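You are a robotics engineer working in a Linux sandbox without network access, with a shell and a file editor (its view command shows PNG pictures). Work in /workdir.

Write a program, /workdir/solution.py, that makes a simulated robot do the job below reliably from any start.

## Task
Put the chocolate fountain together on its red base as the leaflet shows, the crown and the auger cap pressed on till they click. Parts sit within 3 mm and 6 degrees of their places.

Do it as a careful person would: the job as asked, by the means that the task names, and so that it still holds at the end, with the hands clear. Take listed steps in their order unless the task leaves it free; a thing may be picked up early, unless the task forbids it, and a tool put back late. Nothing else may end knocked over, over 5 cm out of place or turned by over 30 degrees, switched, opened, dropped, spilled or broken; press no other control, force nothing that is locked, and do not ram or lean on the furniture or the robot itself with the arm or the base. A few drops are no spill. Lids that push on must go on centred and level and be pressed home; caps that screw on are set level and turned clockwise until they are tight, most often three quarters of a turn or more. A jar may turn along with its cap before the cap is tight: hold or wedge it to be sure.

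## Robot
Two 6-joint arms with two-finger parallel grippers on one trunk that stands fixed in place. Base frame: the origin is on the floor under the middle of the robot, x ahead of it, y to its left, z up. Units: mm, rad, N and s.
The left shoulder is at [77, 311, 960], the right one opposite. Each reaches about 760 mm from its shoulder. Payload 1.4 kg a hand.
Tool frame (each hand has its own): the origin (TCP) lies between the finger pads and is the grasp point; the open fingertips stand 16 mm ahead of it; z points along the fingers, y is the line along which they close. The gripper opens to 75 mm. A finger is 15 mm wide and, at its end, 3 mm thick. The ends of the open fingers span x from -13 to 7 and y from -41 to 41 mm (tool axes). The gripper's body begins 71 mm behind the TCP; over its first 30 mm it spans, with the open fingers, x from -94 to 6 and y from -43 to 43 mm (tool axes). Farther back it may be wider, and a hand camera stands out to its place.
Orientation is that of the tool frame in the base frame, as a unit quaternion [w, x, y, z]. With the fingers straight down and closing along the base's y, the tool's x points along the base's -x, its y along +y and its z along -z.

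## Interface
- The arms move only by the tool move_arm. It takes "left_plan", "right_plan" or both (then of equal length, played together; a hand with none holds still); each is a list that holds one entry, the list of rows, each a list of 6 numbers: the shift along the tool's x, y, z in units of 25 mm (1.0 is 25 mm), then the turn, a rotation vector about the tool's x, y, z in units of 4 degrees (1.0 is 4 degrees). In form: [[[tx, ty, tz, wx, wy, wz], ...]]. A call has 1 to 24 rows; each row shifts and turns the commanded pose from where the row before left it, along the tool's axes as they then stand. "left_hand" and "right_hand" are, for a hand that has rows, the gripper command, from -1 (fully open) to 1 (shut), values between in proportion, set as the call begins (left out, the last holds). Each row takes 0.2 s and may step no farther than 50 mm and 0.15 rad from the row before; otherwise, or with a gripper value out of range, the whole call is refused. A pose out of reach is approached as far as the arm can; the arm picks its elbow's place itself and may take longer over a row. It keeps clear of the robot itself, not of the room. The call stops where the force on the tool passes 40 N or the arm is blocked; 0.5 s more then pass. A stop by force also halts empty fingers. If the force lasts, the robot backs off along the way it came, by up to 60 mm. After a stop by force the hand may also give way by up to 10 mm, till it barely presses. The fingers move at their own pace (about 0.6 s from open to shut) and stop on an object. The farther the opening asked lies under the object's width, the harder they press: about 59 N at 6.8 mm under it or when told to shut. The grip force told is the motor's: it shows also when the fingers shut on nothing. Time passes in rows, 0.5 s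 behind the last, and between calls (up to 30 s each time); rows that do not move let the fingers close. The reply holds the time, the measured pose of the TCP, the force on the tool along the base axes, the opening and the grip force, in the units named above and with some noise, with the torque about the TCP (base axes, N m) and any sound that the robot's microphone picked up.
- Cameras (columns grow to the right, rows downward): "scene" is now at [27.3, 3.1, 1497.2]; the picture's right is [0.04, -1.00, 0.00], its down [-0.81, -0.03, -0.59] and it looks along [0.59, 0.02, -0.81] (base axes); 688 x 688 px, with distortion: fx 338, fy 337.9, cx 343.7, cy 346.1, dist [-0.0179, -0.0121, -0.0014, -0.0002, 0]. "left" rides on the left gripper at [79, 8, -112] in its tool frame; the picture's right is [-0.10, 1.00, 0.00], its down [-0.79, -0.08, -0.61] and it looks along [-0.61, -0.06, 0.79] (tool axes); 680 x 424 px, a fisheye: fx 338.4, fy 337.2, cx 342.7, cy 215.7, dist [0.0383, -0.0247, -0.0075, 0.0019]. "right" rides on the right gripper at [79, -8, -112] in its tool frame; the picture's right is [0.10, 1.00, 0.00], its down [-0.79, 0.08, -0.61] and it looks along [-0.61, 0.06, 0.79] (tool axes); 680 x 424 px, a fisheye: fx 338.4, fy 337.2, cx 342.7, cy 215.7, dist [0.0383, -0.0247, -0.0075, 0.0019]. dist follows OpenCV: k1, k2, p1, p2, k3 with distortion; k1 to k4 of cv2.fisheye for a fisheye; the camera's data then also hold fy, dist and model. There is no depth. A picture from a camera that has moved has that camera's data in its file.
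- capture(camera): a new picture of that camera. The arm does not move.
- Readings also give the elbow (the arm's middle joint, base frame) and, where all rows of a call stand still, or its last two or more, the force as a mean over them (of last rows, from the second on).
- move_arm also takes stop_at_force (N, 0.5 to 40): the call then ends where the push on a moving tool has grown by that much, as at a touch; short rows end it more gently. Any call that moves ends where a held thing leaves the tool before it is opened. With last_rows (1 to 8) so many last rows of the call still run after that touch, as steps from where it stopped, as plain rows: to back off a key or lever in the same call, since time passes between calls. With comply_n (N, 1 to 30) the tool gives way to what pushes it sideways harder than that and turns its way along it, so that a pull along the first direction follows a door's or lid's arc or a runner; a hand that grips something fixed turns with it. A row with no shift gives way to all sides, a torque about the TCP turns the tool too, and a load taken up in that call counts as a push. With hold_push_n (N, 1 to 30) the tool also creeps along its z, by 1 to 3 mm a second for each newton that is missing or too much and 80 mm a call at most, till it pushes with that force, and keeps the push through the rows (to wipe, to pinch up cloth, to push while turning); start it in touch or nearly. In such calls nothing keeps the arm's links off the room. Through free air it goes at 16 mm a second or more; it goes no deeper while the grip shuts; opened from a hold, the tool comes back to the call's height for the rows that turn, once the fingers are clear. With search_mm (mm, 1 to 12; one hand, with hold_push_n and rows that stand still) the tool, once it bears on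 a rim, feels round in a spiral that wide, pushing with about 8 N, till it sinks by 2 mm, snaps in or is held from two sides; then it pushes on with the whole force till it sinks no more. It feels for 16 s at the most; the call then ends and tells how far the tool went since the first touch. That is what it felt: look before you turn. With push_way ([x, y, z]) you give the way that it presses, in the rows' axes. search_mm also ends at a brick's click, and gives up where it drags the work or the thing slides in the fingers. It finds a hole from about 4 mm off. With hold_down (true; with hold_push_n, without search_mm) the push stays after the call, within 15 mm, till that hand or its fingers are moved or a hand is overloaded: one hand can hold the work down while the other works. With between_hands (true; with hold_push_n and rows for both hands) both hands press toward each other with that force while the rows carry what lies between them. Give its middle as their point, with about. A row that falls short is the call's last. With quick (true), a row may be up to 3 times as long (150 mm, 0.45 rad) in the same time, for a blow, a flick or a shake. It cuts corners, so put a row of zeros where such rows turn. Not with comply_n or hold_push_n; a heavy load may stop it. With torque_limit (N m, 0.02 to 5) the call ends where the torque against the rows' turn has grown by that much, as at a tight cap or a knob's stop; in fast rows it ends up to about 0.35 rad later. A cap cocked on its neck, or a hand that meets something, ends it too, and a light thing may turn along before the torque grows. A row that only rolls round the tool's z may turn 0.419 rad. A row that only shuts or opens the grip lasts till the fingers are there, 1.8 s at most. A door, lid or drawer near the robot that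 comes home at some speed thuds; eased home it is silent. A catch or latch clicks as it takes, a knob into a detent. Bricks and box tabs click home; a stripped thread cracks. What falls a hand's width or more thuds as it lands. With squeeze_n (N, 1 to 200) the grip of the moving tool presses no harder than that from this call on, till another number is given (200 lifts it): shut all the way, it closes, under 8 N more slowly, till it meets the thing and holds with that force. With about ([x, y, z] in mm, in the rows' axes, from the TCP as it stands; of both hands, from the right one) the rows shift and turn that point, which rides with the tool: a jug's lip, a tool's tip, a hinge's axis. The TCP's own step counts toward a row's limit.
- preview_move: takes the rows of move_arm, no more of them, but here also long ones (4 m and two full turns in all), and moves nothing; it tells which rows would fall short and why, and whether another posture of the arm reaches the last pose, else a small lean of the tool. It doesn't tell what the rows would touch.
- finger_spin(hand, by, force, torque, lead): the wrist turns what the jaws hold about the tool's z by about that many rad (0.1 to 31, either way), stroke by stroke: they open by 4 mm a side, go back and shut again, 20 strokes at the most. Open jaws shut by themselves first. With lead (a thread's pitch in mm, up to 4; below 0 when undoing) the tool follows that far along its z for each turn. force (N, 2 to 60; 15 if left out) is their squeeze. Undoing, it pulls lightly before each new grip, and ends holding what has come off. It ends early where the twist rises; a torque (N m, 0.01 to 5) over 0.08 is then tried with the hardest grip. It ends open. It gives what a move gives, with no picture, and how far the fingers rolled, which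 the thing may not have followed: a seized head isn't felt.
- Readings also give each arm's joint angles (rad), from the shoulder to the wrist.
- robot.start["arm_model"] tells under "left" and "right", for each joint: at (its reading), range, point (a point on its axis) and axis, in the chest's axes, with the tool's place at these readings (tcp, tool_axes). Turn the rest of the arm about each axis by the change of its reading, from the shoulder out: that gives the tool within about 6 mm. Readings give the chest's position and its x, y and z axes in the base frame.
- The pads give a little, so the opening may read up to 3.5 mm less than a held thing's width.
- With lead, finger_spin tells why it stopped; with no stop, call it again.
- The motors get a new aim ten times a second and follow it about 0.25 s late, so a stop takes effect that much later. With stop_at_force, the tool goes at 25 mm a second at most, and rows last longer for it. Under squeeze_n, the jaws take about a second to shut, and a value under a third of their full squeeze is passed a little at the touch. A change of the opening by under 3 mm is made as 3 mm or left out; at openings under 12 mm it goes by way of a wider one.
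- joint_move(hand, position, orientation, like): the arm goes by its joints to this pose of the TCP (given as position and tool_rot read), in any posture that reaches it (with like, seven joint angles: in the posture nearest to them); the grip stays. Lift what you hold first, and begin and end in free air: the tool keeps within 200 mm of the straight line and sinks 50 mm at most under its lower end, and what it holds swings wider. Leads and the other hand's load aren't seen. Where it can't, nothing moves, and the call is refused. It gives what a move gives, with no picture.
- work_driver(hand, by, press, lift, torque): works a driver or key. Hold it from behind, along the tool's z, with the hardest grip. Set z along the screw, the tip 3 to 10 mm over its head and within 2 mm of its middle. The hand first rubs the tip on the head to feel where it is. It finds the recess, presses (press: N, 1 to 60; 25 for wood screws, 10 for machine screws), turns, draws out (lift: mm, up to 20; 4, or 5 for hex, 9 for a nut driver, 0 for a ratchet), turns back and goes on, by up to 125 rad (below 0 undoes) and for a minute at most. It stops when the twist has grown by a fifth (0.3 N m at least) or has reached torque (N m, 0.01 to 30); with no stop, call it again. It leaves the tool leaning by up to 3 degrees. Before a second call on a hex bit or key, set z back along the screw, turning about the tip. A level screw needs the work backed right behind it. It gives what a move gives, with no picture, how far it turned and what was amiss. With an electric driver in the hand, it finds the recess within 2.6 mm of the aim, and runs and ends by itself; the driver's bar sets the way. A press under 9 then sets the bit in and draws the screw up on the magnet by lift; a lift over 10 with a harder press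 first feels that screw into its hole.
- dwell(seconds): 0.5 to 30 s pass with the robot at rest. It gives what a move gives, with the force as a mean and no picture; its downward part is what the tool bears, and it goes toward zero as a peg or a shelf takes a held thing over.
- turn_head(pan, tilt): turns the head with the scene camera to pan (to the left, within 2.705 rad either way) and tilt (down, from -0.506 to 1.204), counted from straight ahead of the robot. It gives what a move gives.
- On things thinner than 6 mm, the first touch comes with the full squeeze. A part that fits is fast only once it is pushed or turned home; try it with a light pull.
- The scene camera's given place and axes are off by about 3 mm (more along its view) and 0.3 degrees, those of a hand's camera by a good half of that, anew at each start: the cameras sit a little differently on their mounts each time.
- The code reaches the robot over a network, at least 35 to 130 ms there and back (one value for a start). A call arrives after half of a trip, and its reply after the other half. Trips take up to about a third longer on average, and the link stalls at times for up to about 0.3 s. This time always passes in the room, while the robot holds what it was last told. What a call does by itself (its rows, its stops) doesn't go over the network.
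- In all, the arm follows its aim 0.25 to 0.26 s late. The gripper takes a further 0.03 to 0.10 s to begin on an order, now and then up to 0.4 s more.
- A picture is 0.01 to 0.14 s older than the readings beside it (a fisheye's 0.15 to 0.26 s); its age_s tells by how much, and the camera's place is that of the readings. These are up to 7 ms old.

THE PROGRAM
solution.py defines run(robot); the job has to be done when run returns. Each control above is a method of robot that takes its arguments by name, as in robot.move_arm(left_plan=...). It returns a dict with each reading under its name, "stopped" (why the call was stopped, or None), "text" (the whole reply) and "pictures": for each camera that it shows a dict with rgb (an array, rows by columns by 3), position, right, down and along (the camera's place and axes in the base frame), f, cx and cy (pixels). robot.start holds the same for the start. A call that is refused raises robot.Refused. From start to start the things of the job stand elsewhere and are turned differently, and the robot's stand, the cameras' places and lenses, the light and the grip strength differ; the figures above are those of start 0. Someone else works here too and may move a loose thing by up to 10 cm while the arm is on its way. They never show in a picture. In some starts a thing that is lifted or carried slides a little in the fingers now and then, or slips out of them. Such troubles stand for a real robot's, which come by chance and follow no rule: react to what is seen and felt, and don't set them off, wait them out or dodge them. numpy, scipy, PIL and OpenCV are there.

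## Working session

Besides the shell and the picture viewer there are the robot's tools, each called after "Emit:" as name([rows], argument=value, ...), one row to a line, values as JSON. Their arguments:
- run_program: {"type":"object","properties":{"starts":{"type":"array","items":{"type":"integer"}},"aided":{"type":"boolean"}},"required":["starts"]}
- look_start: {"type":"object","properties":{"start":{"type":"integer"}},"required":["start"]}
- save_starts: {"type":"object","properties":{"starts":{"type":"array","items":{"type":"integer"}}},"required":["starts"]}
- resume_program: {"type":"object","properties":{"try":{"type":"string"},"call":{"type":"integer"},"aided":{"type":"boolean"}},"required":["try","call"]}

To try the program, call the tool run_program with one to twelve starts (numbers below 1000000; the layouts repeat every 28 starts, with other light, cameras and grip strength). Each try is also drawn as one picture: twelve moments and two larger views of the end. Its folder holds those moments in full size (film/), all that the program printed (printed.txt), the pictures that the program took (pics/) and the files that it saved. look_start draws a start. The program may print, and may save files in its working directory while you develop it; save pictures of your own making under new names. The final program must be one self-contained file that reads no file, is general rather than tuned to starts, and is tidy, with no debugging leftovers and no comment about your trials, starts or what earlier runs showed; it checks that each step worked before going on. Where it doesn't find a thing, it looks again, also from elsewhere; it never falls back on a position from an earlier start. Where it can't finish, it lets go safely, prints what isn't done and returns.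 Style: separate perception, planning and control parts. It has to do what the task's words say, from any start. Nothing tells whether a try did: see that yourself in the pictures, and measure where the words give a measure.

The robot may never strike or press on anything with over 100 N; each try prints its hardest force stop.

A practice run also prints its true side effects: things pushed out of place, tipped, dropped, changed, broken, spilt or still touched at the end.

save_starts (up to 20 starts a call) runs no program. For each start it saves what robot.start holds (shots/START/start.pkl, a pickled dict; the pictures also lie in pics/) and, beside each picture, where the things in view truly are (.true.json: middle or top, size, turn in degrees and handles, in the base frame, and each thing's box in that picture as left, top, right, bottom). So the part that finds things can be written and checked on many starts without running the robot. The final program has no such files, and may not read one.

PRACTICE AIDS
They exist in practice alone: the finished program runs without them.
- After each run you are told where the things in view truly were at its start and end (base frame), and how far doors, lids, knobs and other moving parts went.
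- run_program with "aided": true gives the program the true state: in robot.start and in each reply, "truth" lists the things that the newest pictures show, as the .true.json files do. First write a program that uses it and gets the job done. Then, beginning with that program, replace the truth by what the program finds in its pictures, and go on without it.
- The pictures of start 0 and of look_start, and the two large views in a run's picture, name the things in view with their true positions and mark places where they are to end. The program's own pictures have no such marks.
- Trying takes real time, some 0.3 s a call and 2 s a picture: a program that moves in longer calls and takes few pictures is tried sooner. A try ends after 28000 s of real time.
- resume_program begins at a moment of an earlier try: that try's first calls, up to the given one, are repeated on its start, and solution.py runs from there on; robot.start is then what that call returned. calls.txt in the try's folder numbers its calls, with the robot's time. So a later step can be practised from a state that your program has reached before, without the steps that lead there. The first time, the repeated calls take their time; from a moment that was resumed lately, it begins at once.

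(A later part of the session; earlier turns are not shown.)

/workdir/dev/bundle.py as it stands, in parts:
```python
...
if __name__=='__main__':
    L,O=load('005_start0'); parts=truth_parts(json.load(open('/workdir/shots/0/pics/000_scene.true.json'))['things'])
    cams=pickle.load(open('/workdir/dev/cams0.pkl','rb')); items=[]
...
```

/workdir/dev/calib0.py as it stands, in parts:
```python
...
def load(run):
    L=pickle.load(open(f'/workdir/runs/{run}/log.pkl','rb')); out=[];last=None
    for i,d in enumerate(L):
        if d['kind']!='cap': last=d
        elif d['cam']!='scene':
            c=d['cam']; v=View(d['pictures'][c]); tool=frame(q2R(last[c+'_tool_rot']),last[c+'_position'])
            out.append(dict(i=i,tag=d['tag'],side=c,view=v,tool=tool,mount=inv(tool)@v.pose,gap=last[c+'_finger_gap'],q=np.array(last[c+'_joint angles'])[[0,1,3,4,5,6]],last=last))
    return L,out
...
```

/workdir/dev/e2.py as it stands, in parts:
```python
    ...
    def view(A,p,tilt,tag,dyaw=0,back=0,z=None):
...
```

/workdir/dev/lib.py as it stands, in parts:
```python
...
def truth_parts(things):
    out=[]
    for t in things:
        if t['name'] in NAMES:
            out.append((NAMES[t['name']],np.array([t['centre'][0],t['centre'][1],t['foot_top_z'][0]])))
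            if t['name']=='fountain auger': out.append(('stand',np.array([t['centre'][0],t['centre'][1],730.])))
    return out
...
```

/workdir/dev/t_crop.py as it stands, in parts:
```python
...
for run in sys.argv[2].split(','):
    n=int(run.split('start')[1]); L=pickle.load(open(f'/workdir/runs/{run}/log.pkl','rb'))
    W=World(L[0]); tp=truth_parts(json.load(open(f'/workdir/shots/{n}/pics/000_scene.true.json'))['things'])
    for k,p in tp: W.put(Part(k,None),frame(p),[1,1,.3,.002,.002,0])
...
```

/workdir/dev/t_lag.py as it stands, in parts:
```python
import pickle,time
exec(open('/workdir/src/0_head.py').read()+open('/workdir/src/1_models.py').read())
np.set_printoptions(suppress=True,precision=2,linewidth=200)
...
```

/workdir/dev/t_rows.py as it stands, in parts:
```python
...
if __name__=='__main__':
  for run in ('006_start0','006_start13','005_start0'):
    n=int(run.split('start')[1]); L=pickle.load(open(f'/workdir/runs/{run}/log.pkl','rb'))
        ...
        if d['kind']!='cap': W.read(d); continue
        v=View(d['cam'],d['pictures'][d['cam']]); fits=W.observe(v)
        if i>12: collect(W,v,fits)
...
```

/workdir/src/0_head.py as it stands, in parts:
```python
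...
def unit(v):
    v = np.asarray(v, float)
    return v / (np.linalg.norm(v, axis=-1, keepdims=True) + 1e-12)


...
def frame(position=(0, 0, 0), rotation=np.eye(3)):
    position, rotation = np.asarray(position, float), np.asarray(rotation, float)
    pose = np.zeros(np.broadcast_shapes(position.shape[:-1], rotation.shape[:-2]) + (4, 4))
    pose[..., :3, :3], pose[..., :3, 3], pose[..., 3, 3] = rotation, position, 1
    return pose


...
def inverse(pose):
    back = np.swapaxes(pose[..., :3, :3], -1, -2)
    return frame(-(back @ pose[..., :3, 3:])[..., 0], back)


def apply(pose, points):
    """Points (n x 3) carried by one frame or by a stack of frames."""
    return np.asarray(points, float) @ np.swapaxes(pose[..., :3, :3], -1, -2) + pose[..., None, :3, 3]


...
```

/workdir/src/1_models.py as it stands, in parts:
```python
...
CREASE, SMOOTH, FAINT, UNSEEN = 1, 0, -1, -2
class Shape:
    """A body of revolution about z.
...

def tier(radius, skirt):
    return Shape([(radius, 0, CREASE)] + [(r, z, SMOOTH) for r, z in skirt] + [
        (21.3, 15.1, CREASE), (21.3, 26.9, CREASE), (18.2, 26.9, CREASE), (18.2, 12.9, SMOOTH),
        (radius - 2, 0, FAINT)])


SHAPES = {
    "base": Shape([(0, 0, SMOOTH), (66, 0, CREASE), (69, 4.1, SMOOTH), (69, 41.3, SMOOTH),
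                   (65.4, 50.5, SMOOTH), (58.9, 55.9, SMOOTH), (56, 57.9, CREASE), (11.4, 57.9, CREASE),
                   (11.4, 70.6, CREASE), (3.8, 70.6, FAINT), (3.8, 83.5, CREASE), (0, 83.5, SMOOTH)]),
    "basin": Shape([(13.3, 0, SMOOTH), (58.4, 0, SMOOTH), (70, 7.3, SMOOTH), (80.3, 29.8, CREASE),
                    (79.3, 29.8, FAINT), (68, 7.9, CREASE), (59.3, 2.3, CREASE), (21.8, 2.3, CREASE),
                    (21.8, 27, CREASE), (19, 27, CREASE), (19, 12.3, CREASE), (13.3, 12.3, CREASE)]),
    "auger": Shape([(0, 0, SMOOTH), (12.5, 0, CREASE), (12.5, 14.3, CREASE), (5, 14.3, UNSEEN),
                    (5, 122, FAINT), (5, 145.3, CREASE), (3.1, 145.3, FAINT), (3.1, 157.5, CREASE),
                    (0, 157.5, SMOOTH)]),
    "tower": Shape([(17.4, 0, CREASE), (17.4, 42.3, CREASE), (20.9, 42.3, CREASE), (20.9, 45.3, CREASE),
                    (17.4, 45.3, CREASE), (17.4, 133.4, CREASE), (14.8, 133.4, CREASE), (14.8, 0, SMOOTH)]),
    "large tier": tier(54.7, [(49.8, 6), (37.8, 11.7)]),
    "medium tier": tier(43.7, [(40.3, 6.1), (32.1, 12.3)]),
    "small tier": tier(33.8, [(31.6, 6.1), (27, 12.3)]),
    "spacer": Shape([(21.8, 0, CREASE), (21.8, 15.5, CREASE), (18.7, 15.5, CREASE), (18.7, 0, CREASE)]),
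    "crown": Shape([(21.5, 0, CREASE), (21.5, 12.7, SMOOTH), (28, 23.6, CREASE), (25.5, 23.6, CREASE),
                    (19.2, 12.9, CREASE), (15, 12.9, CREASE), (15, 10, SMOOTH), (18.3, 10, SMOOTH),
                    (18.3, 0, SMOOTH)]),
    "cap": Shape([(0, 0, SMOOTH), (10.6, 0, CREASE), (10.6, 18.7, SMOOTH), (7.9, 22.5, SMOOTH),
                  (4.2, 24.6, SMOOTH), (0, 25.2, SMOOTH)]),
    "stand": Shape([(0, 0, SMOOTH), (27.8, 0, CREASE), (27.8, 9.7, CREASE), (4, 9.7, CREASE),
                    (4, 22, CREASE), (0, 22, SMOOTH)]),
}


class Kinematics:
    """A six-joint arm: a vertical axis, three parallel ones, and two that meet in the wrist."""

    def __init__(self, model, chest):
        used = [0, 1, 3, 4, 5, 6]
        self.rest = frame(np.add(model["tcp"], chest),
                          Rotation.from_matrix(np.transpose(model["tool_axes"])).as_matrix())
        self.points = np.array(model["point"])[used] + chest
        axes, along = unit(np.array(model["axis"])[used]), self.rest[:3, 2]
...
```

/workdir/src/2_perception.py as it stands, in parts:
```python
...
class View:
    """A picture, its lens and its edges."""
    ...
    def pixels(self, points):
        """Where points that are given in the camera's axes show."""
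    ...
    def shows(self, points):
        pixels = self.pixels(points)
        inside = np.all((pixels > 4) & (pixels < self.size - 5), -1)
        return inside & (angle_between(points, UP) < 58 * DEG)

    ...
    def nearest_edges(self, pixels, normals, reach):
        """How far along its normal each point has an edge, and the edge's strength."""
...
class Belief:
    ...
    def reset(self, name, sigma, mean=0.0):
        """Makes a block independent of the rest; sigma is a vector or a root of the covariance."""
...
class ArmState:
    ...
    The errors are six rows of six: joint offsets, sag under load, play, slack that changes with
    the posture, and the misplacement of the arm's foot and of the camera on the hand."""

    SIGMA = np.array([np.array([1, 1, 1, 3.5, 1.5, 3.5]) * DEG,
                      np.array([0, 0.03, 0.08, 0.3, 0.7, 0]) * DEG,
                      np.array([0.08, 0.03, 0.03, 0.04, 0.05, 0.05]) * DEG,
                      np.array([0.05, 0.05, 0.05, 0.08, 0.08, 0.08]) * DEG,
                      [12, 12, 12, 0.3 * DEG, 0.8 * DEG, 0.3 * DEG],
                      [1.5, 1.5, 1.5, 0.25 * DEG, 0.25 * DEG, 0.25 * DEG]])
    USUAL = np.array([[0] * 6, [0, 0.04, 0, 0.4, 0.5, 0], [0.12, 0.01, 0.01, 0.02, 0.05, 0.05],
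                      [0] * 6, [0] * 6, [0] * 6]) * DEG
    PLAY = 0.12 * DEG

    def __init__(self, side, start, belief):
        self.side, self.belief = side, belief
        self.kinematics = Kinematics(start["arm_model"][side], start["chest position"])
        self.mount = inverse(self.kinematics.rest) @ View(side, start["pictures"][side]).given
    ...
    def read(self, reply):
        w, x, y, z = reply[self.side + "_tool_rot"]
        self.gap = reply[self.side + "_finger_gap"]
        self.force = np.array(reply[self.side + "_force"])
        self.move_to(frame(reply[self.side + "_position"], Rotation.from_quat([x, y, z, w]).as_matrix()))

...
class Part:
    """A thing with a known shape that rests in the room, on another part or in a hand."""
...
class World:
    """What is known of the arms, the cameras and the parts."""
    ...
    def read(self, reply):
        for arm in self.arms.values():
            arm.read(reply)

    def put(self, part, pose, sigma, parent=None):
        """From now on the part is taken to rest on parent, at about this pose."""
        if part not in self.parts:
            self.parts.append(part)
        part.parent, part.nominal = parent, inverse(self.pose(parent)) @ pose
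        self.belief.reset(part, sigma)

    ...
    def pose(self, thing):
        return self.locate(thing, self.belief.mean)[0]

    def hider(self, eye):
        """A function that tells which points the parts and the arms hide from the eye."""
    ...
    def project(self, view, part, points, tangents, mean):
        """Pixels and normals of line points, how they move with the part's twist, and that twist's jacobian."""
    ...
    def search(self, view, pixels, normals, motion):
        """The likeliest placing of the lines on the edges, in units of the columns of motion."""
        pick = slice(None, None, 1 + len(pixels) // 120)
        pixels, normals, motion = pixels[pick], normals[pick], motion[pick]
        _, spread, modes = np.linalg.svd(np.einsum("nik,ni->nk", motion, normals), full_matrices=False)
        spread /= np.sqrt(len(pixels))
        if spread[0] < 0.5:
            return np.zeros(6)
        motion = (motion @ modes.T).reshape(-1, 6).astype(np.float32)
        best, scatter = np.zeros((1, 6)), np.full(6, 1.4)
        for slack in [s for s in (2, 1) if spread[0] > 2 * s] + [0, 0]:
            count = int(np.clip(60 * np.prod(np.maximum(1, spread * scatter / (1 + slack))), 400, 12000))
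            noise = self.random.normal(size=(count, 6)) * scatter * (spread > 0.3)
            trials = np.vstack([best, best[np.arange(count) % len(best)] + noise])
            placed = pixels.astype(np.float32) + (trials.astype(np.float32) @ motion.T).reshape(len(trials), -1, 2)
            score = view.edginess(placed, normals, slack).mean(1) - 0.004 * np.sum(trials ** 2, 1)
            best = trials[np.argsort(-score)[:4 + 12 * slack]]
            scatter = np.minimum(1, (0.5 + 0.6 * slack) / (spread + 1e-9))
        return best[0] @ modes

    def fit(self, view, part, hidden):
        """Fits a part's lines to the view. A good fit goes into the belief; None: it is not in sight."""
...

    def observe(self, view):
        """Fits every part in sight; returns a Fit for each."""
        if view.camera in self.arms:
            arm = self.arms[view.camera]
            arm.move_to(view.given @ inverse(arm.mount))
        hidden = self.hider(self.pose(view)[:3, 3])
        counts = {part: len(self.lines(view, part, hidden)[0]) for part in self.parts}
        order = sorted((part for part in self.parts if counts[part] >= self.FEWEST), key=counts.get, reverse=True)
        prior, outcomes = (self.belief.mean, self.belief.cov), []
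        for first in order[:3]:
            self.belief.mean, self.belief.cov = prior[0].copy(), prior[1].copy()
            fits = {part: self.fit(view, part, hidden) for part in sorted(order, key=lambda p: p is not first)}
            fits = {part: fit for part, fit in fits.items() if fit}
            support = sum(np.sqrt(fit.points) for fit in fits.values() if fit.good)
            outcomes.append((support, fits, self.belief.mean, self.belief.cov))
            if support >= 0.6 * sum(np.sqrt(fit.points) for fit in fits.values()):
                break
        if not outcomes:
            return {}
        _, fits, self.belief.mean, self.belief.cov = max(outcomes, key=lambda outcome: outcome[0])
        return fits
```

View /workdir/dev/a.png

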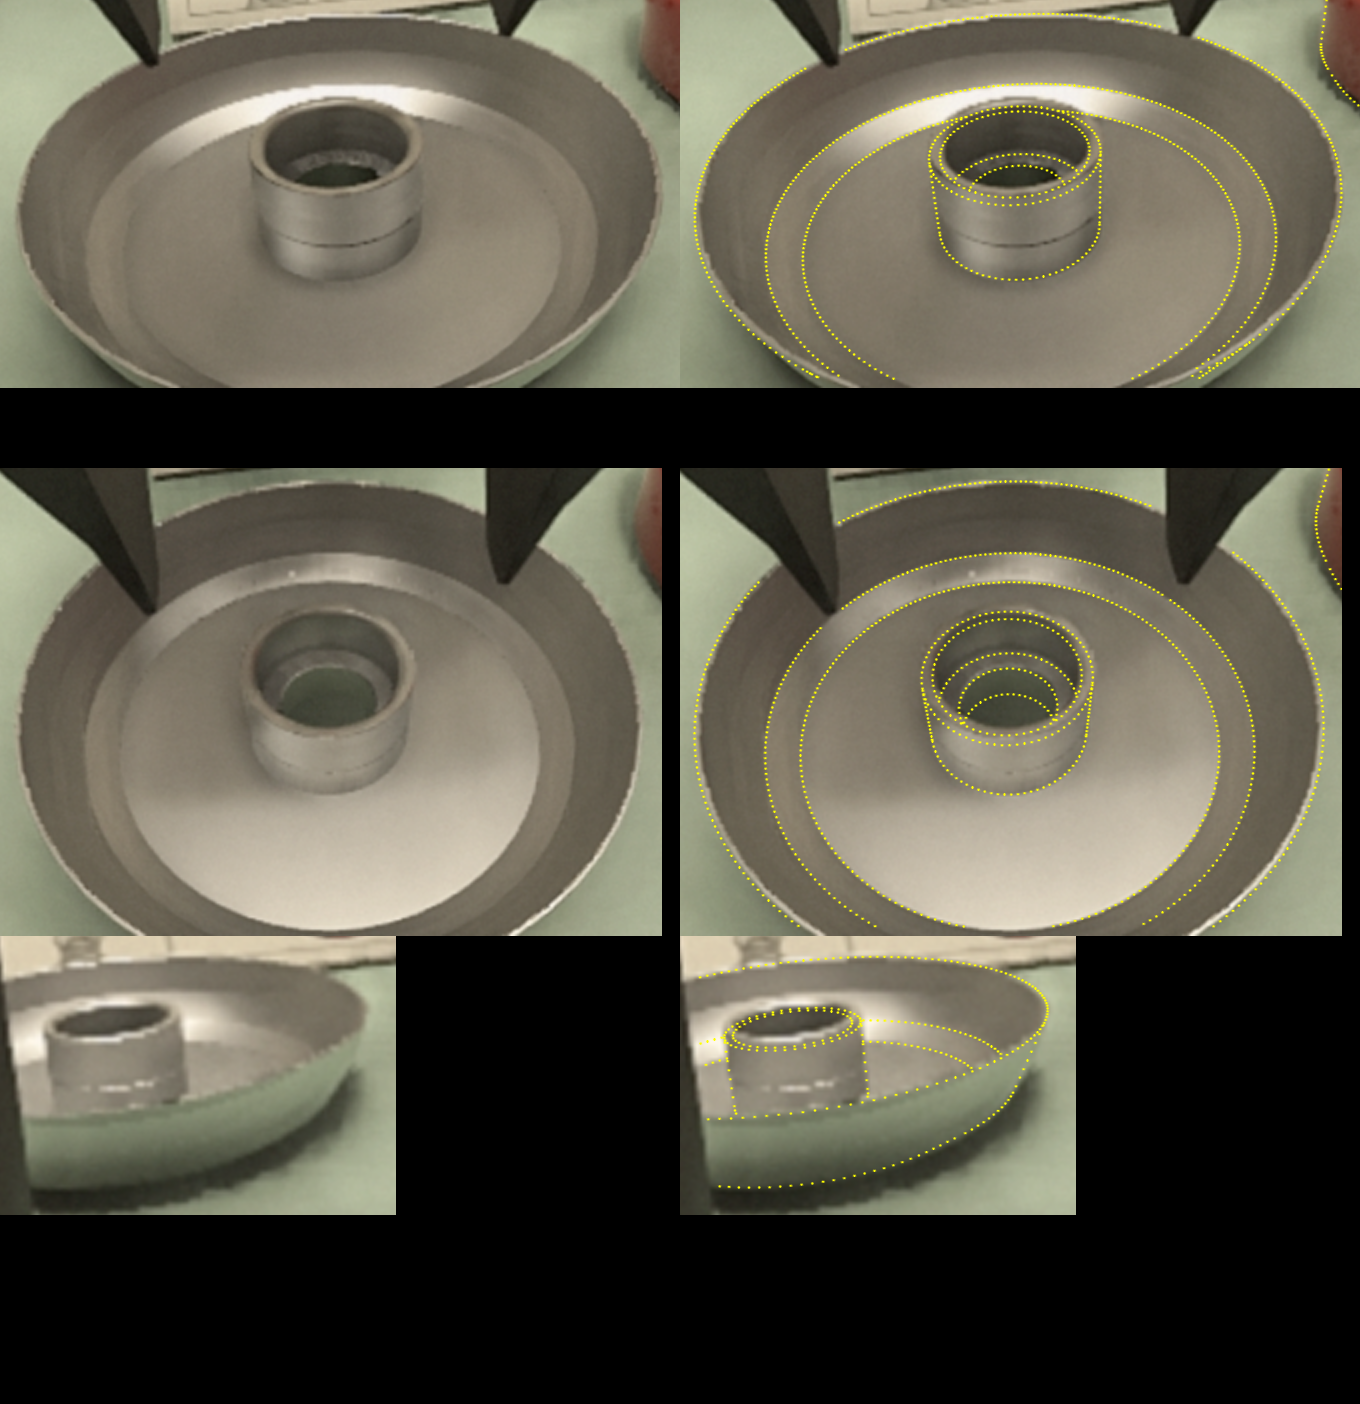

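```bash
cd /workdir/src; python3 - <<'E'
s=open('1_models.py').read()
a=s.index("def tier("); b=s.index("class Kinematics")
s=s[:a]+'''def tier(radius, skirt):
    return Shape([(radius, 0, CREASE)] + [(r, z, SMOOTH) for r, z in skirt] + [
        (21.3, 15, CREASE), (21.2, 26.8, CREASE), (18.3, 26.8, CREASE), (18.3, 12.7, SMOOTH),
        (radius - 2, 0, FAINT)])


SHAPES = {
    "base": Shape([(0, 0, SMOOTH), (66.5, 0.5, CREASE), (69.3, 4.3, SMOOTH), (69, 41, SMOOTH),
                   (65.5, 50.5, SMOOTH), (58.8, 55.9, SMOOTH), (56, 57.9, CREASE), (11.7, 58.2, CREASE),
                   (11.4, 70.5, SMOOTH), (3.9, 70.5, FAINT), (3.8, 83.3, SMOOTH), (0, 83.3, SMOOTH)]),
    "basin": Shape([(13.3, 0, FAINT), (58.4, 0, SMOOTH), (70, 7.2, SMOOTH), (80, 29.3, CREASE),
                    (79.2, 29.3, FAINT), (68, 7.9, CREASE), (59.4, 2.3, CREASE), (22, 2.3, CREASE),
                    (21.8, 29.5, CREASE), (18.6, 29.5, CREASE), (18.6, 13.3, CREASE), (13.3, 12.6, CREASE)]),
    "auger": Shape([(0, 0, SMOOTH), (12.7, 0, CREASE), (12.7, 14.3, FAINT), (5, 14.3, UNSEEN),
                    (5, 122, FAINT), (4.9, 145.3, CREASE), (3, 145.3, FAINT), (2.9, 157.5, SMOOTH),
                    (0, 157.5, SMOOTH)]),
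    "tower": Shape([(17.5, 0, CREASE), (17.5, 42.1, FAINT), (20.9, 42.1, FAINT), (20.9, 45.3, CREASE),
                    (17.5, 45.5, CREASE), (17.5, 133.4, FAINT), (14.9, 133.5, CREASE), (14.9, 0, SMOOTH)]),
    "large tier": tier(54.8, [(50.1, 5.7), (37.8, 11.7)]),
    "medium tier": tier(43.8, [(40.4, 5.9), (32.1, 12.3)]),
    "small tier": tier(33.8, [(31.8, 5.8), (27, 12.3)]),
    "spacer": Shape([(21.8, 0, CREASE), (21.8, 15.5, SMOOTH), (18.5, 15.3, SMOOTH), (18.6, 0.2, CREASE)]),
    "crown": Shape([(21.4, 0, CREASE), (21.5, 12.7, SMOOTH), (28, 23.6, CREASE), (25.6, 23.3, CREASE),
                    (19.2, 13, CREASE), (15, 12.8, CREASE), (15, 10, FAINT), (18.3, 10, FAINT),
                    (18.3, 0, FAINT)]),
    "cap": Shape([(0, 0, SMOOTH), (10.6, 0, CREASE), (10.6, 18.7, SMOOTH), (7.9, 22.5, SMOOTH),
                  (4.2, 24.6, SMOOTH), (0, 25.2, SMOOTH)]),
    "stand": Shape([(0, 0, SMOOTH), (27.8, 0.2, CREASE), (27.8, 9.5, CREASE), (4, 9.5, CREASE),
                    (4, 22, CREASE), (0, 22, SMOOTH)]),
}


'''+s[b:]
open('1_models.py','w').write(s)
E
cd ../dev; export OMP_NUM_THREADS=1 OPENBLAS_NUM_THREADS=1; (python3 t_rows.py | grep -E "basin|auger|tower|spacer" > o0.txt &) ; python3 - <<'E'
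from lib import *
L=pickle.load(open('/workdir/runs/005_start0/log.pkl','rb'))
W=World(L[0]); tp=truth_parts(json.load(open('/workdir/shots/0/pics/000_scene.true.json'))['things'])
for k,p in tp: W.put(Part(k,None),frame(p),[1,1,.3,.002,.002,0])
B=W.parts[0];A=[p for p in W.parts if p.kind=='auger'][0];S=[p for p in W.parts if p.kind=='stand'][0]
pins=[];aug=[]
for i,d in enumerate(L[1:],1):
    if d['kind']!='cap': W.read(d); continue
    v=View(d['cam'],d['pictures'][d['cam']]); fits=W.observe(v)
    if not v.fisheye: continue
    im=np.ascontiguousarray(d['pictures'][d['cam']]['rgb'][...,::-1])
    for p,z,half,dst in((B,72,22,pins),(A,75,100,aug)):
        X=apply(inverse(W.pose(v))@W.pose(p),[[0,0,z]]); 
        if not v.shows(X)[0] or p not in fits or W.hider(W.pose(v)[:3,3])(apply(W.pose(p),[[0,0,z+12 if p is B else 158]]))[0]: continue
        dist=np.linalg.norm(X); u=v.pixels(X)[0]; h=half*338/dist
        if p is B: c=cv2.resize(cv2.getRectSubPix(im,(int(2*h),)*2,tuple(map(float,u))),(300,300),interpolation=cv2.INTER_CUBIC)
        else: c=cv2.resize(cv2.getRectSubPix(im,(int(h),int(2*h)),tuple(map(float,u))),(300,600),interpolation=cv2.INTER_CUBIC)
        dst.append((dist,(255*(c[::-1,::-1]/255.)**.7).astype(np.uint8)))
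pins.sort(key=lambda a:a[0]);aug.sort(key=lambda a:a[0]); print([round(a[0]) for a in pins[:4]],[round(a[0]) for a in aug[:4]])
cv2.imwrite('a.png',np.vstack([np.hstack([a[1] for a in pins[:4]]),np.hstack([a[1] for a in aug[:4]])]))
E
sleep 45; cat o0.txt
```

```text
[159, 165, 267, 278] [209, 316, 403]
auger 1 rim [12.7  0. ] 234 hit 0.95 str 12 [0.13 0.23]
auger 1 side [12.7  0. ] 167 hit 0.68 str 10 [0.21 0.  ]
auger 4 side [  5. 122.] 517 hit 0.74 str 24 [-0.04 -0.  ]
auger 5 crease [  4.9 145.3] 185 hit 0.62 str 22 [-0.37 -0.32]
auger 5 rim [  4.9 145.3] 144 hit 0.58 str 20 [-0.04  0.17]
auger 6 side [  3.  145.3] 244 hit 0.64 str 21 [0.03 0.  ]
auger 7 rim [  2.9 157.5] 254 hit 0.51 str 16 [-0.32  0.18]
basin 2 rim [70.   7.2] 200 hit 0.95 str 20 [-0.03 -0.03]
basin 2 side [70.   7.2] 130 hit 0.48 str 16 [ 0.26 -0.12]
basin 3 crease [80.  29.3] 324 hit 0.58 str 15 [0.32 0.71]
basin 3 rim [80.  29.3] 3157 hit 0.67 str 30 [-0.12 -0.65]
basin 5 crease [68.   7.9] 2393 hit 0.92 str 16 [ 0.11 -0.  ]
basin 6 crease [59.4  2.3] 2051 hit 0.89 str 22 [0.05 0.07]
basin 7 crease [22.   2.3] 379 hit 0.89 str 15 [0.05 0.05]
basin 7 side [22.   2.3] 368 hit 0.68 str 9 [0.27 0.  ]
basin 8 crease [21.8 29.5] 461 hit 0.45 str 10 [-0.21 -0.57]
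basin 8 rim [21.8 29.5] 551 hit 0.51 str 19 [-0.05  0.45]
basin 9 crease [18.6 29.5] 479 hit 0.80 str 35 [ 0.77 -0.68]
basin 9 rim [18.6 29.5] 383 hit 0.78 str 24 [0.36 0.24]
basin 10 crease [18.6 13.3] 310 hit 0.69 str 15 [-0.39  1.23]
basin 11 crease [13.3 12.6] 242 hit 0.68 str 15 [ 0.03 -0.04]
spacer 0 rim [21.8  0. ] 2179 hit 1.00 str 42 [-0.04  0.03]
spacer 0 side [21.8  0. ] 999 hit 0.99 str 37 [-0.04 -0.  ]
spacer 1 rim [21.8 15.5] 2765 hit 0.99 str 43 [ 0.04 -0.08]
spacer 2 rim [18.5 15.3] 1961 hit 0.83 str 28 [-0.23 -0.56]
spacer 3 rim [18.6  0.2] 1766 hit 0.98 str 28 [0.12 0.17]
tower 0 rim [17.5  0. ] 421 hit 0.91 str 10 [-0.06 -0.1 ]
tower 0 side [17.5  0. ] 624 hit 0.69 str 9 [ 0.02 -0.  ]
tower 2 side [20.9 42.1] 80 hit 0.93 str 22 [0.05 0.  ]
tower 3 crease [20.9 45.3] 796 hit 0.63 str 16 [-0.2  -0.27]
tower 3 rim [20.9 45.3] 335 hit 0.84 str 19 [-0.02  0.29]
tower 4 crease [17.5 45.5] 678 hit 0.58 str 10 [-0.08  0.11]
tower 4 side [17.5 45.5] 2642 hit 0.83 str 21 [0.01 0.  ]
tower 6 crease [ 14.9 133.5] 844 hit 0.92 str 52 [ 0.08 -0.3 ]
tower 6 rim [ 14.9 133.5] 702 hit 0.92 str 61 [-0.    0.18]Traceback (most recent call last):
  File "<stdin>", line 20, in <module>
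    return _nx.concatenate(arrs, 0, dtype=dtype, casting=casting)
           ~~~~~~~~~~~~~~~^^^^^^^^^^^^^^^^^^^^^^^^^^^^^^^^^^^^^^^
ValueError: all the input array dimensions except for the concatenation axis must match exactly, but along dimension 1, the array at index 0 has size 1200 and the array at index 1 has size 900
```

View /workdir/dev/a.png

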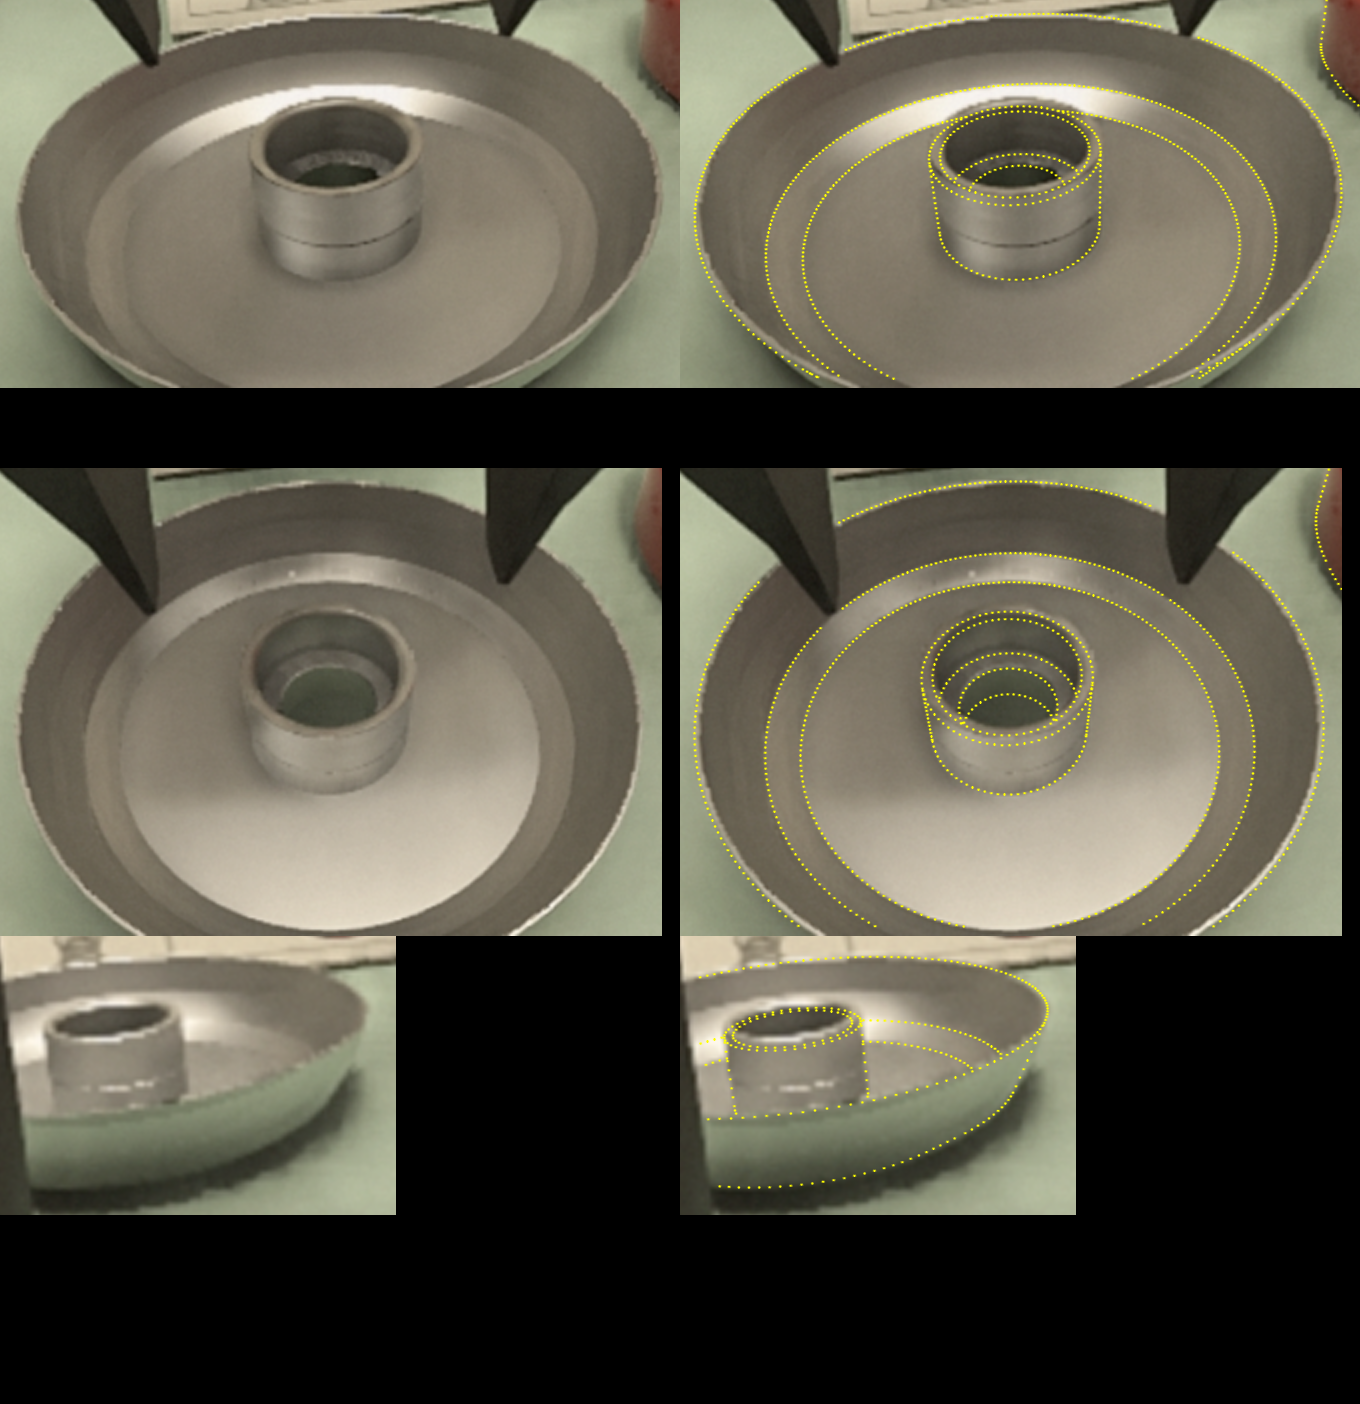

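```bash
cd /workdir/dev; export OMP_NUM_THREADS=1 OPENBLAS_NUM_THREADS=1; python3 - <<'E'
from lib import *
L=pickle.load(open('/workdir/runs/005_start0/log.pkl','rb'))
W=World(L[0]); tp=truth_parts(json.load(open('/workdir/shots/0/pics/000_scene.true.json'))['things'])
for k,p in tp: W.put(Part(k,None),frame(p),[1,1,.3,.002,.002,0])
B=W.parts[0];A=[p for p in W.parts if p.kind=='auger'][0]
pins=[];aug=[]
for i,d in enumerate(L[1:],1):
    if d['kind']!='cap': W.read(d); continue
    v=View(d['cam'],d['pictures'][d['cam']]); fits=W.observe(v)
    if not v.fisheye: continue
    im=np.ascontiguousarray(d['pictures'][d['cam']]['rgb'][...,::-1])
    for p,z,half,dst in((B,72,22,pins),(A,75,100,aug)):
        X=apply(inverse(W.pose(v))@W.pose(p),[[0,0,z]]); 
        if not v.shows(X)[0] or p not in fits: continue
        dist=np.linalg.norm(X); u=v.pixels(X)[0]; h=half*338/dist
        if p is B: c=cv2.resize(cv2.getRectSubPix(im,(int(2*h),)*2,tuple(map(float,u))),(300,300),interpolation=cv2.INTER_CUBIC)
        else: c=cv2.resize(cv2.getRectSubPix(im,(int(h),int(2*h)),tuple(map(float,u))),(300,600),interpolation=cv2.INTER_CUBIC)
        dst.append((dist,(255*(c[::-1,::-1]/255.)**.8).astype(np.uint8)))
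pins.sort(key=lambda a:a[0]);aug.sort(key=lambda a:a[0])
cv2.imwrite('a.png',np.vstack([np.hstack([a[1] for a in pins[:3]]),np.hstack([a[1] for a in aug[:3]])]))
E
```

```text
(no output)
```

View /workdir/dev/a.png

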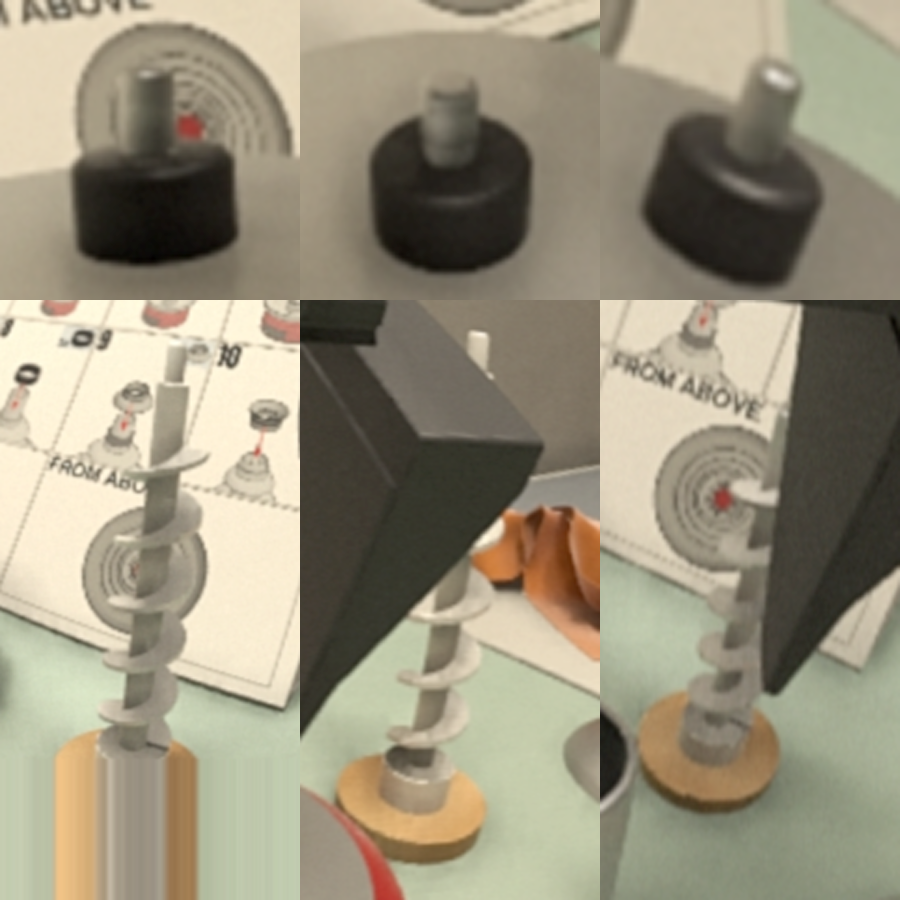

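```bash
cd /workdir/dev; export OMP_NUM_THREADS=1 OPENBLAS_NUM_THREADS=1; cat > t_fing.py <<'E'
from lib import *
V=[]
for n in range(28):
    s=pickle.load(open(f'/workdir/shots/{n}/start.pkl','rb')); W=World(s)
    for side in SIDES: V.append((View(side,s['pictures'][side]),inverse(W.arms[side].mount),side))
def crossing(v,M,pts):
    uv=v.pixels(apply(M,pts)); g=cv2.remap(v.smooth.mean(2),uv[None].astype(np.float32),None,cv2.INTER_CUBIC)[0]
    d=np.gradient(g); i=d.argmax(); return i,d[i]
t=np.arange(-12,12,.05)
for name,stations,mk in (('inner x',[15,13,11,9,7,5,2,0,-5,-10,-15,-20,-25,-30,-35],lambda z,sg:np.c_[np.interp(z,[-35,5,16],[-50,-13,-3])-t,0*t+sg*37.5,0*t+z]),
  ('outer y',[15,13,10,5,0,-5,-10,-15,-20,-25,-30,-35,-40,-45],lambda z,sg:np.c_[0*t+7,sg*(40.5+(16-z)*.28+t/3),0*t+z]),
  ('tip z',[38,38.5,39,39.5,40],lambda y,sg:np.c_[0*t+7,0*t+sg*y,16+t/3])):
    for z in stations:
        out=[]
        for side in SIDES:
          for sg in(1,-1):
            r=[]
            for v,M,s in V:
                if s!=side: continue
                P=mk(z,sg); i,st=crossing(v,M,P); r.append(P[i][{'i':0,'o':1,'t':2}[name[0]]])
            out.append('%6.2f(%.1f)'%(np.median(r),np.std(r)))
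        print(name,z,*out)
E
python3 t_fing.py
```

```text
inner x 15  -7.96(6.2)  -4.36(7.5)  -6.86(6.7)  -4.68(6.1)
inner x 13  -9.90(6.9)  -8.65(6.9)  -9.40(5.9)  -7.25(5.6)
inner x 11 -11.37(6.5)  -9.90(5.4)  -9.30(4.4)  -9.50(5.5)
inner x 9 -13.94(6.2) -11.39(5.2) -12.49(4.4) -10.71(6.1)
inner x 7 -17.01(6.1) -12.76(5.5) -14.56(4.3) -13.06(6.7)
inner x 5 -19.90(5.1) -13.70(5.1) -15.73(3.9) -14.85(6.1)
inner x 2 -20.55(5.7) -18.10(5.7) -17.55(4.4) -17.95(6.3)
inner x 0 -22.23(5.0) -18.98(5.8) -18.20(4.8) -19.90(6.6)
inner x -5 -24.75(6.4) -23.53(5.6) -20.98(4.5) -22.30(5.5)
inner x -10 -28.18(5.9) -27.08(5.1) -25.58(5.2) -24.90(5.7)
inner x -15 -29.58(5.2) -29.83(5.8) -29.13(5.6) -27.70(6.1)
inner x -20 -35.45(7.2) -32.98(5.9) -31.05(4.4) -32.33(4.7)
inner x -25 -36.05(4.8) -35.30(4.5) -36.38(5.5) -33.93(4.1)
inner x -30 -37.08(4.2) -39.43(6.9) -38.23(4.4) -36.70(6.0)
inner x -35 -43.43(4.5) -43.45(6.0) -42.63(6.0) -44.88(5.2)
outer y 15  39.84(2.3) -39.80(2.2)  40.06(1.8) -39.78(1.9)
outer y 13  40.22(2.0) -39.88(1.8)  40.25(1.5) -40.22(2.0)
outer y 10  40.38(1.6) -40.44(1.9)  40.44(2.0) -40.84(2.3)
outer y 5  41.34(1.2) -41.76(2.2)  41.55(2.2) -42.16(2.0)
outer y 0  42.34(1.9) -42.69(1.7)  42.53(2.0) -42.86(1.6)
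outer y -5  43.37(1.8) -43.71(2.1)  43.93(2.4) -43.61(2.3)
outer y -10  44.70(1.9) -45.22(2.3)  45.65(2.2) -44.48(1.7)
outer y -15  46.56(2.0) -46.20(2.3)  46.46(2.2) -46.16(2.4)
outer y -20  47.70(2.0) -48.13(1.7)  48.67(2.1) -48.00(1.6)
outer y -25  50.05(1.6) -49.26(1.5)  50.11(1.9) -49.72(2.2)
outer y -30  51.77(1.7) -51.71(1.8)  51.86(2.0) -51.63(1.9)
outer y -35  53.87(1.5) -53.51(1.7)  53.77(1.8) -53.91(2.0)
outer y -40  55.86(1.7) -56.10(2.0)  55.79(1.9) -55.76(1.9)
outer y -45  58.15(1.8) -57.75(2.0)  57.94(1.8) -57.21(1.8)
tip z 38  14.39(2.2)  12.74(2.2)  13.85(2.0)  13.03(2.2)
tip z 38.5  14.46(2.0)  13.38(2.2)  14.23(2.1)  12.90(2.3)
tip z 39  14.47(2.1)  13.52(2.3)  13.78(2.2)  13.61(2.2)
tip z 39.5  14.05(2.0)  14.05(2.3)  14.09(2.1)  13.97(2.3)
tip z 40  12.73(2.1)  14.30(2.5)  13.94(2.3)  13.73(2.3)
```

```bash
cd /workdir/src; python3 - <<'E'
s=open('1_models.py').read()
s=s.replace('''def tier(radius, skirt):''','''class OpenFingers:
    """The edges of the fully open fingers that their own camera sees, in the tool frame."""

    OUTER = [(7, 40.1, 13), (7, 41.5, 5), (7, 43.7, -5), (7, 46.4, -15), (7, 49.8, -25), (7, 57.8, -45)]
    INNER = [(-8.5, 37.5, 13), (-15.5, 37.5, 5), (-26.3, 37.5, -10), (-43.5, 37.5, -35)]

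    def outline(self, eye, step):
        points, tangents = [], []
        for edge, sign in itertools.product((self.OUTER, self.INNER), (1, -1)):
            for start, end in itertools.pairwise(np.array(edge) * [1, sign, 1]):
                count = int(np.linalg.norm(end - start) / step)
                points += list(np.linspace(start, end, count, endpoint=False))
                tangents += [unit(end - start)] * count
        return np.array(points), np.array(tangents)


def tier(radius, skirt):''')
s=s.replace('''                    (4, 22, CREASE), (0, 22, SMOOTH)]),
}''','''                    (4, 22, CREASE), (0, 22, SMOOTH)]),
    "fingers": OpenFingers(),
}''')
s=s.replace('''(70, 7.2, SMOOTH), (80, 29.3, CREASE),
                    (79.2, 29.3, FAINT)''','''(70, 7.2, SMOOTH), (79.9, 29, CREASE),
                    (79.1, 29, FAINT)''').replace("(21.8, 29.5, CREASE), (18.6, 29.5, CREASE), (18.6, 13.3, CREASE)","(21.8, 29.5, SMOOTH), (19.1, 29.4, CREASE), (18.6, 14, CREASE)")
open('1_models.py','w').write(s)
s=open('2_perception.py').read()
s=s.replace('''    def observe(self, view):''','''    def fit_fingers(self, view):
        """Finds how a camera sits on its hand from the outline of the open fingers."""
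        fingers = Part("fingers", np.eye(4), self.arms[view.camera])
        self.belief.reset(fingers, np.zeros(6))
        return self.fit(view, fingers, lambda points: np.zeros(len(points), bool))

    def observe(self, view):''')
s=s.replace("[1.5, 1.5, 1.5, 0.25 * DEG, 0.25 * DEG, 0.25 * DEG]","[1.8, 1.8, 1.8, 0.25 * DEG, 0.25 * DEG, 0.25 * DEG]")
open('2_perception.py','w').write(s)
E
cd ../dev; export OMP_NUM_THREADS=1 OPENBLAS_NUM_THREADS=1; cat > t_fing.py <<'E'
from lib import *
S=[pickle.load(open(f'/workdir/shots/{n}/start.pkl','rb')) for n in range(28)]
F=SHAPES['fingers']; F.OUTER=np.array(F.OUTER,float);F.INNER=np.array(F.INNER,float)
for it in range(4):
  rows=[];M=[];Q=[]
  for s in S:
    W=World(s)
    for side in SIDES:
        v=View(side,s['pictures'][side]); f=W.fit_fingers(v); Q.append(f.quality)
        if not f.good: continue
        part=list(W.belief.blocks)[-1]; P,T=F.outline(None,1.5); m=W.belief.mean
        M.append(m[W.arms[side].block[30:]]); 
        uv,n,mo,_=W.project(v,part,P,T,m); o,st=v.nearest_edges(uv,n,2.5); ac=np.einsum('nik,ni->nk',mo,n)
        outer=P[:,0]>6.9; A=np.zeros((len(P),10))
        for j in range(6): A[outer,j]=(np.interp(-P[:,2],-F.OUTER[:,2],np.eye(6)[j])*ac[:,1]*np.sign(P[:,1]))[outer]
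        for j in range(4): A[~outer,6+j]=(np.interp(-P[:,2],-F.INNER[:,2],np.eye(4)[j])*ac[:,0])[~outer]
        rows.append(np.c_[A,o][st>5])
  R=np.vstack(rows); w=1/(1+(R[:,-1]/.7)**2); x=np.linalg.lstsq(R[:,:-1]*w[:,None],R[:,-1]*w,rcond=None)[0]
  F.OUTER[:,1]+=x[:6];F.INNER[:,0]+=x[6:]; M=np.array(M)
  print(x,'q',np.percentile(Q,[0,10,50]),'mean',M.mean(0)/[1,1,1,DEG,DEG,DEG],'sd',M.std(0)/[1,1,1,DEG,DEG,DEG])
print(F.OUTER,F.INNER); print(np.sqrt(np.diag(W.belief.cov))[W.arms['left'].block[30:]]/[1,1,1,DEG,DEG,DEG])
for run,n in(('006_start0',0),('006_start13',13)):
    W=World(S[n])
    for side in SIDES: W.fit_fingers(View(side,S[n]['pictures'][side])); print(run,side,W.belief.mean[W.arms[side].block[30:]]/[1,1,1,DEG,DEG,DEG])
    L=pickle.load(open(f'/workdir/runs/{run}/log.pkl','rb')); W=World(L[0])
    for k,p in truth_parts(json.load(open(f'/workdir/shots/{n}/pics/000_scene.true.json'))['things']): W.put(Part(k,None),frame(p),[1,1,.3,.002,.002,0])
    for i,d in enumerate(L[1:],1):
        if d['kind']!='cap': W.read(d); continue
        W.observe(View(d['cam'],d['pictures'][d['cam']]))
    for side in SIDES: print('  from motion',side,W.belief.mean[W.arms[side].block[30:]]/[1,1,1,DEG,DEG,DEG],np.sqrt(np.diag(W.belief.cov))[W.arms[side].block[30:]]/[1,1,1,DEG,DEG,DEG])
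E
python3 t_fing.py
```

```text
[-0.09 -0.09 -0.5  -0.53 -0.01  0.16  0.03 -0.19  0.18  0.54] q [0.62 0.7  0.75] mean [ 0.07 -0.4   1.41  0.23  0.02  0.03] sd [0.83 1.03 2.   0.04 0.05 0.08]
[-0.03 -0.01 -0.13 -0.22  0.04  0.08  0.05 -0.07  0.15  0.26] q [0.79 0.84 0.88] mean [ 0.05 -0.48  1.38  0.2   0.02  0.04] sd [0.83 1.04 2.04 0.06 0.05 0.08]
[-0.04 -0.01 -0.05 -0.07  0.01  0.04  0.06  0.    0.11  0.18] q [0.83 0.87 0.91] mean [ 0.05 -0.59  1.32  0.13  0.03  0.04] sd [0.83 1.04 2.04 0.06 0.05 0.08]
[-0.03 -0.02 -0.02 -0.04  0.01  0.02  0.06  0.03  0.09  0.14] q [0.83 0.89 0.92] mean [ 0.05 -0.65  1.27  0.09  0.03  0.04] sd [0.83 1.04 2.04 0.06 0.05 0.08]
[[  7.    39.91  13.  ]
 [  7.    41.37   5.  ]
 [  7.    43.    -5.  ]
 [  7.    45.55 -15.  ]
 [  7.    49.85 -25.  ]
 [  7.    58.11 -45.  ]] [[ -8.31  37.5   13.  ]
 [-15.72  37.5    5.  ]
 [-25.77  37.5  -10.  ]
 [-42.39  37.5  -35.  ]]
[0.6  0.36 0.38 0.17 0.21 0.15]
006_start0 left [ 1.12 -0.27  2.62 -0.07  0.05  0.02]
006_start0 right [-0.72 -1.03  3.16  0.    0.    0.05]
  from motion left [ 1.01  0.66 -0.24 -0.46  0.03 -0.02] [0.6  0.4  0.4  0.07 0.15 0.19]
  from motion right [-0.36 -0.78  0.7  -0.29 -0.05 -0.03] [0.61 0.45 0.39 0.08 0.15 0.19]
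006_start13 left [ 0.4  -0.97 -0.23  0.03 -0.01 -0.02]
006_start13 right [ 0.74  1.05  5.53  0.    0.   -0.11]
  from motion left [ 0.85  0.37 -2.74 -0.1   0.08  0.07] [0.6  0.43 0.43 0.07 0.15 0.19]
  from motion right [ 0.81  1.16  3.09 -0.21 -0.1  -0.12] [0.58 0.41 0.38 0.07 0.15 0.19]
```

```bash
cd /workdir/dev; export OMP_NUM_THREADS=1 OPENBLAS_NUM_THREADS=1; python3 - <<'E'
s=open('t_fing.py').read()
s=s.replace("for it in range(4):","avg=np.zeros(6)\nfor it in range(8):")
s=s.replace("        uv,n,mo,_=W.project(v,part,P,T,m); o,st=v.nearest_edges(uv,n,2.5); ac=np.einsum('nik,ni->nk',mo,n)",
"        uv,n,mo,_=W.project(v,part,P,T,m); o,st=v.nearest_edges(uv,n,2.5); ac=np.einsum('nik,ni->nk',mo,n)\n        m2=m.copy(); m2[W.arms[side].block[30:]]-=avg; m2[W.belief.blocks['misfit']]=0; o=o+((uv-W.project(v,part,P,T,m2)[0])*n).sum(1)")
s=s.replace("w=1/(1+(R[:,-1]/.7)**2)","w=1/(1+(R[:,-1]/3)**2)").replace("M=np.array(M)\n","M=np.array(M); avg=M.mean(0)*(1 if it%2==0 else 0)\n")
s=s[:s.index("    L=pickle.load")]
open('t_fing2.py','w').write(s)
E
python3 t_fing2.py
```

```text
[-0.13 -0.08 -0.69 -0.72  0.04  0.24  0.06 -0.35  0.39  1.18] q [0.62 0.7  0.75] mean [ 0.07 -0.4   1.41  0.23  0.02  0.03] sd [0.83 1.03 2.   0.04 0.05 0.08]
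[-0.32 -0.21 -0.25 -0.59 -0.41 -0.26  1.77  1.31  1.39  1.64] q [0.83 0.88 0.93] mean [ 0.05 -0.62  1.29  0.12  0.03  0.04] sd [0.83 1.04 2.05 0.06 0.05 0.08]
[ 0.   -0.02  0.09 -0.01 -0.   -0.03 -0.1   0.19 -0.13  0.23] q [0.85 0.89 0.95] mean [ 0.05 -0.12 -0.01 -0.04  0.03  0.04] sd [0.83 1.04 2.03 0.06 0.05 0.08]
[ 0.01 -0.   -0.01 -0.03 -0.05 -0.07 -0.02  0.03 -0.04 -0.01] q [0.85 0.9  0.95] mean [ 0.05 -0.08 -0.02 -0.03  0.03  0.04] sd [0.83 1.04 2.02 0.06 0.06 0.08]
[-0.01 -0.    0.01 -0.    0.01  0.01  0.03  0.03  0.03  0.03] q [0.85 0.9  0.96] mean [ 0.05  0.01 -0.04 -0.    0.03  0.05] sd [0.83 1.04 2.02 0.06 0.06 0.08]
[-0.01 -0.   -0.    0.    0.    0.   -0.03 -0.01 -0.02 -0.  ] q [0.85 0.9  0.95] mean [ 0.05 -0.   -0.06 -0.01  0.03  0.05] sd [0.83 1.04 2.03 0.06 0.06 0.08]
[0.01 0.   0.   0.   0.   0.01 0.03 0.02 0.03 0.02] q [0.84 0.9  0.95] mean [ 0.05 -0.01 -0.04 -0.01  0.03  0.05] sd [0.83 1.04 2.02 0.06 0.06 0.08]
[-0.    0.   -0.   -0.   -0.   -0.01 -0.03 -0.02 -0.03 -0.02] q [0.85 0.9  0.96] mean [ 0.05 -0.01 -0.06 -0.01  0.03  0.05] sd [0.83 1.05 2.03 0.06 0.06 0.08]
[[  7.    39.65  13.  ]
 [  7.    41.18   5.  ]
 [  7.    42.85  -5.  ]
 [  7.    45.04 -15.  ]
 [  7.    49.39 -25.  ]
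 [  7.    57.69 -45.  ]] [[ -6.78  37.5   13.  ]
 [-14.3   37.5    5.  ]
 [-24.68  37.5  -10.  ]
 [-40.43  37.5  -35.  ]]
[0.6  0.37 0.38 0.17 0.21 0.14]
006_start0 left [ 1.15  0.44  1.42 -0.12  0.04  0.02]
006_start0 right [-0.75 -0.33  1.9  -0.06  0.01  0.04]
006_start13 left [ 0.41 -0.29 -1.45 -0.03 -0.02 -0.03]
006_start13 right [ 0.72  1.71  4.23 -0.1   0.02 -0.12]
```

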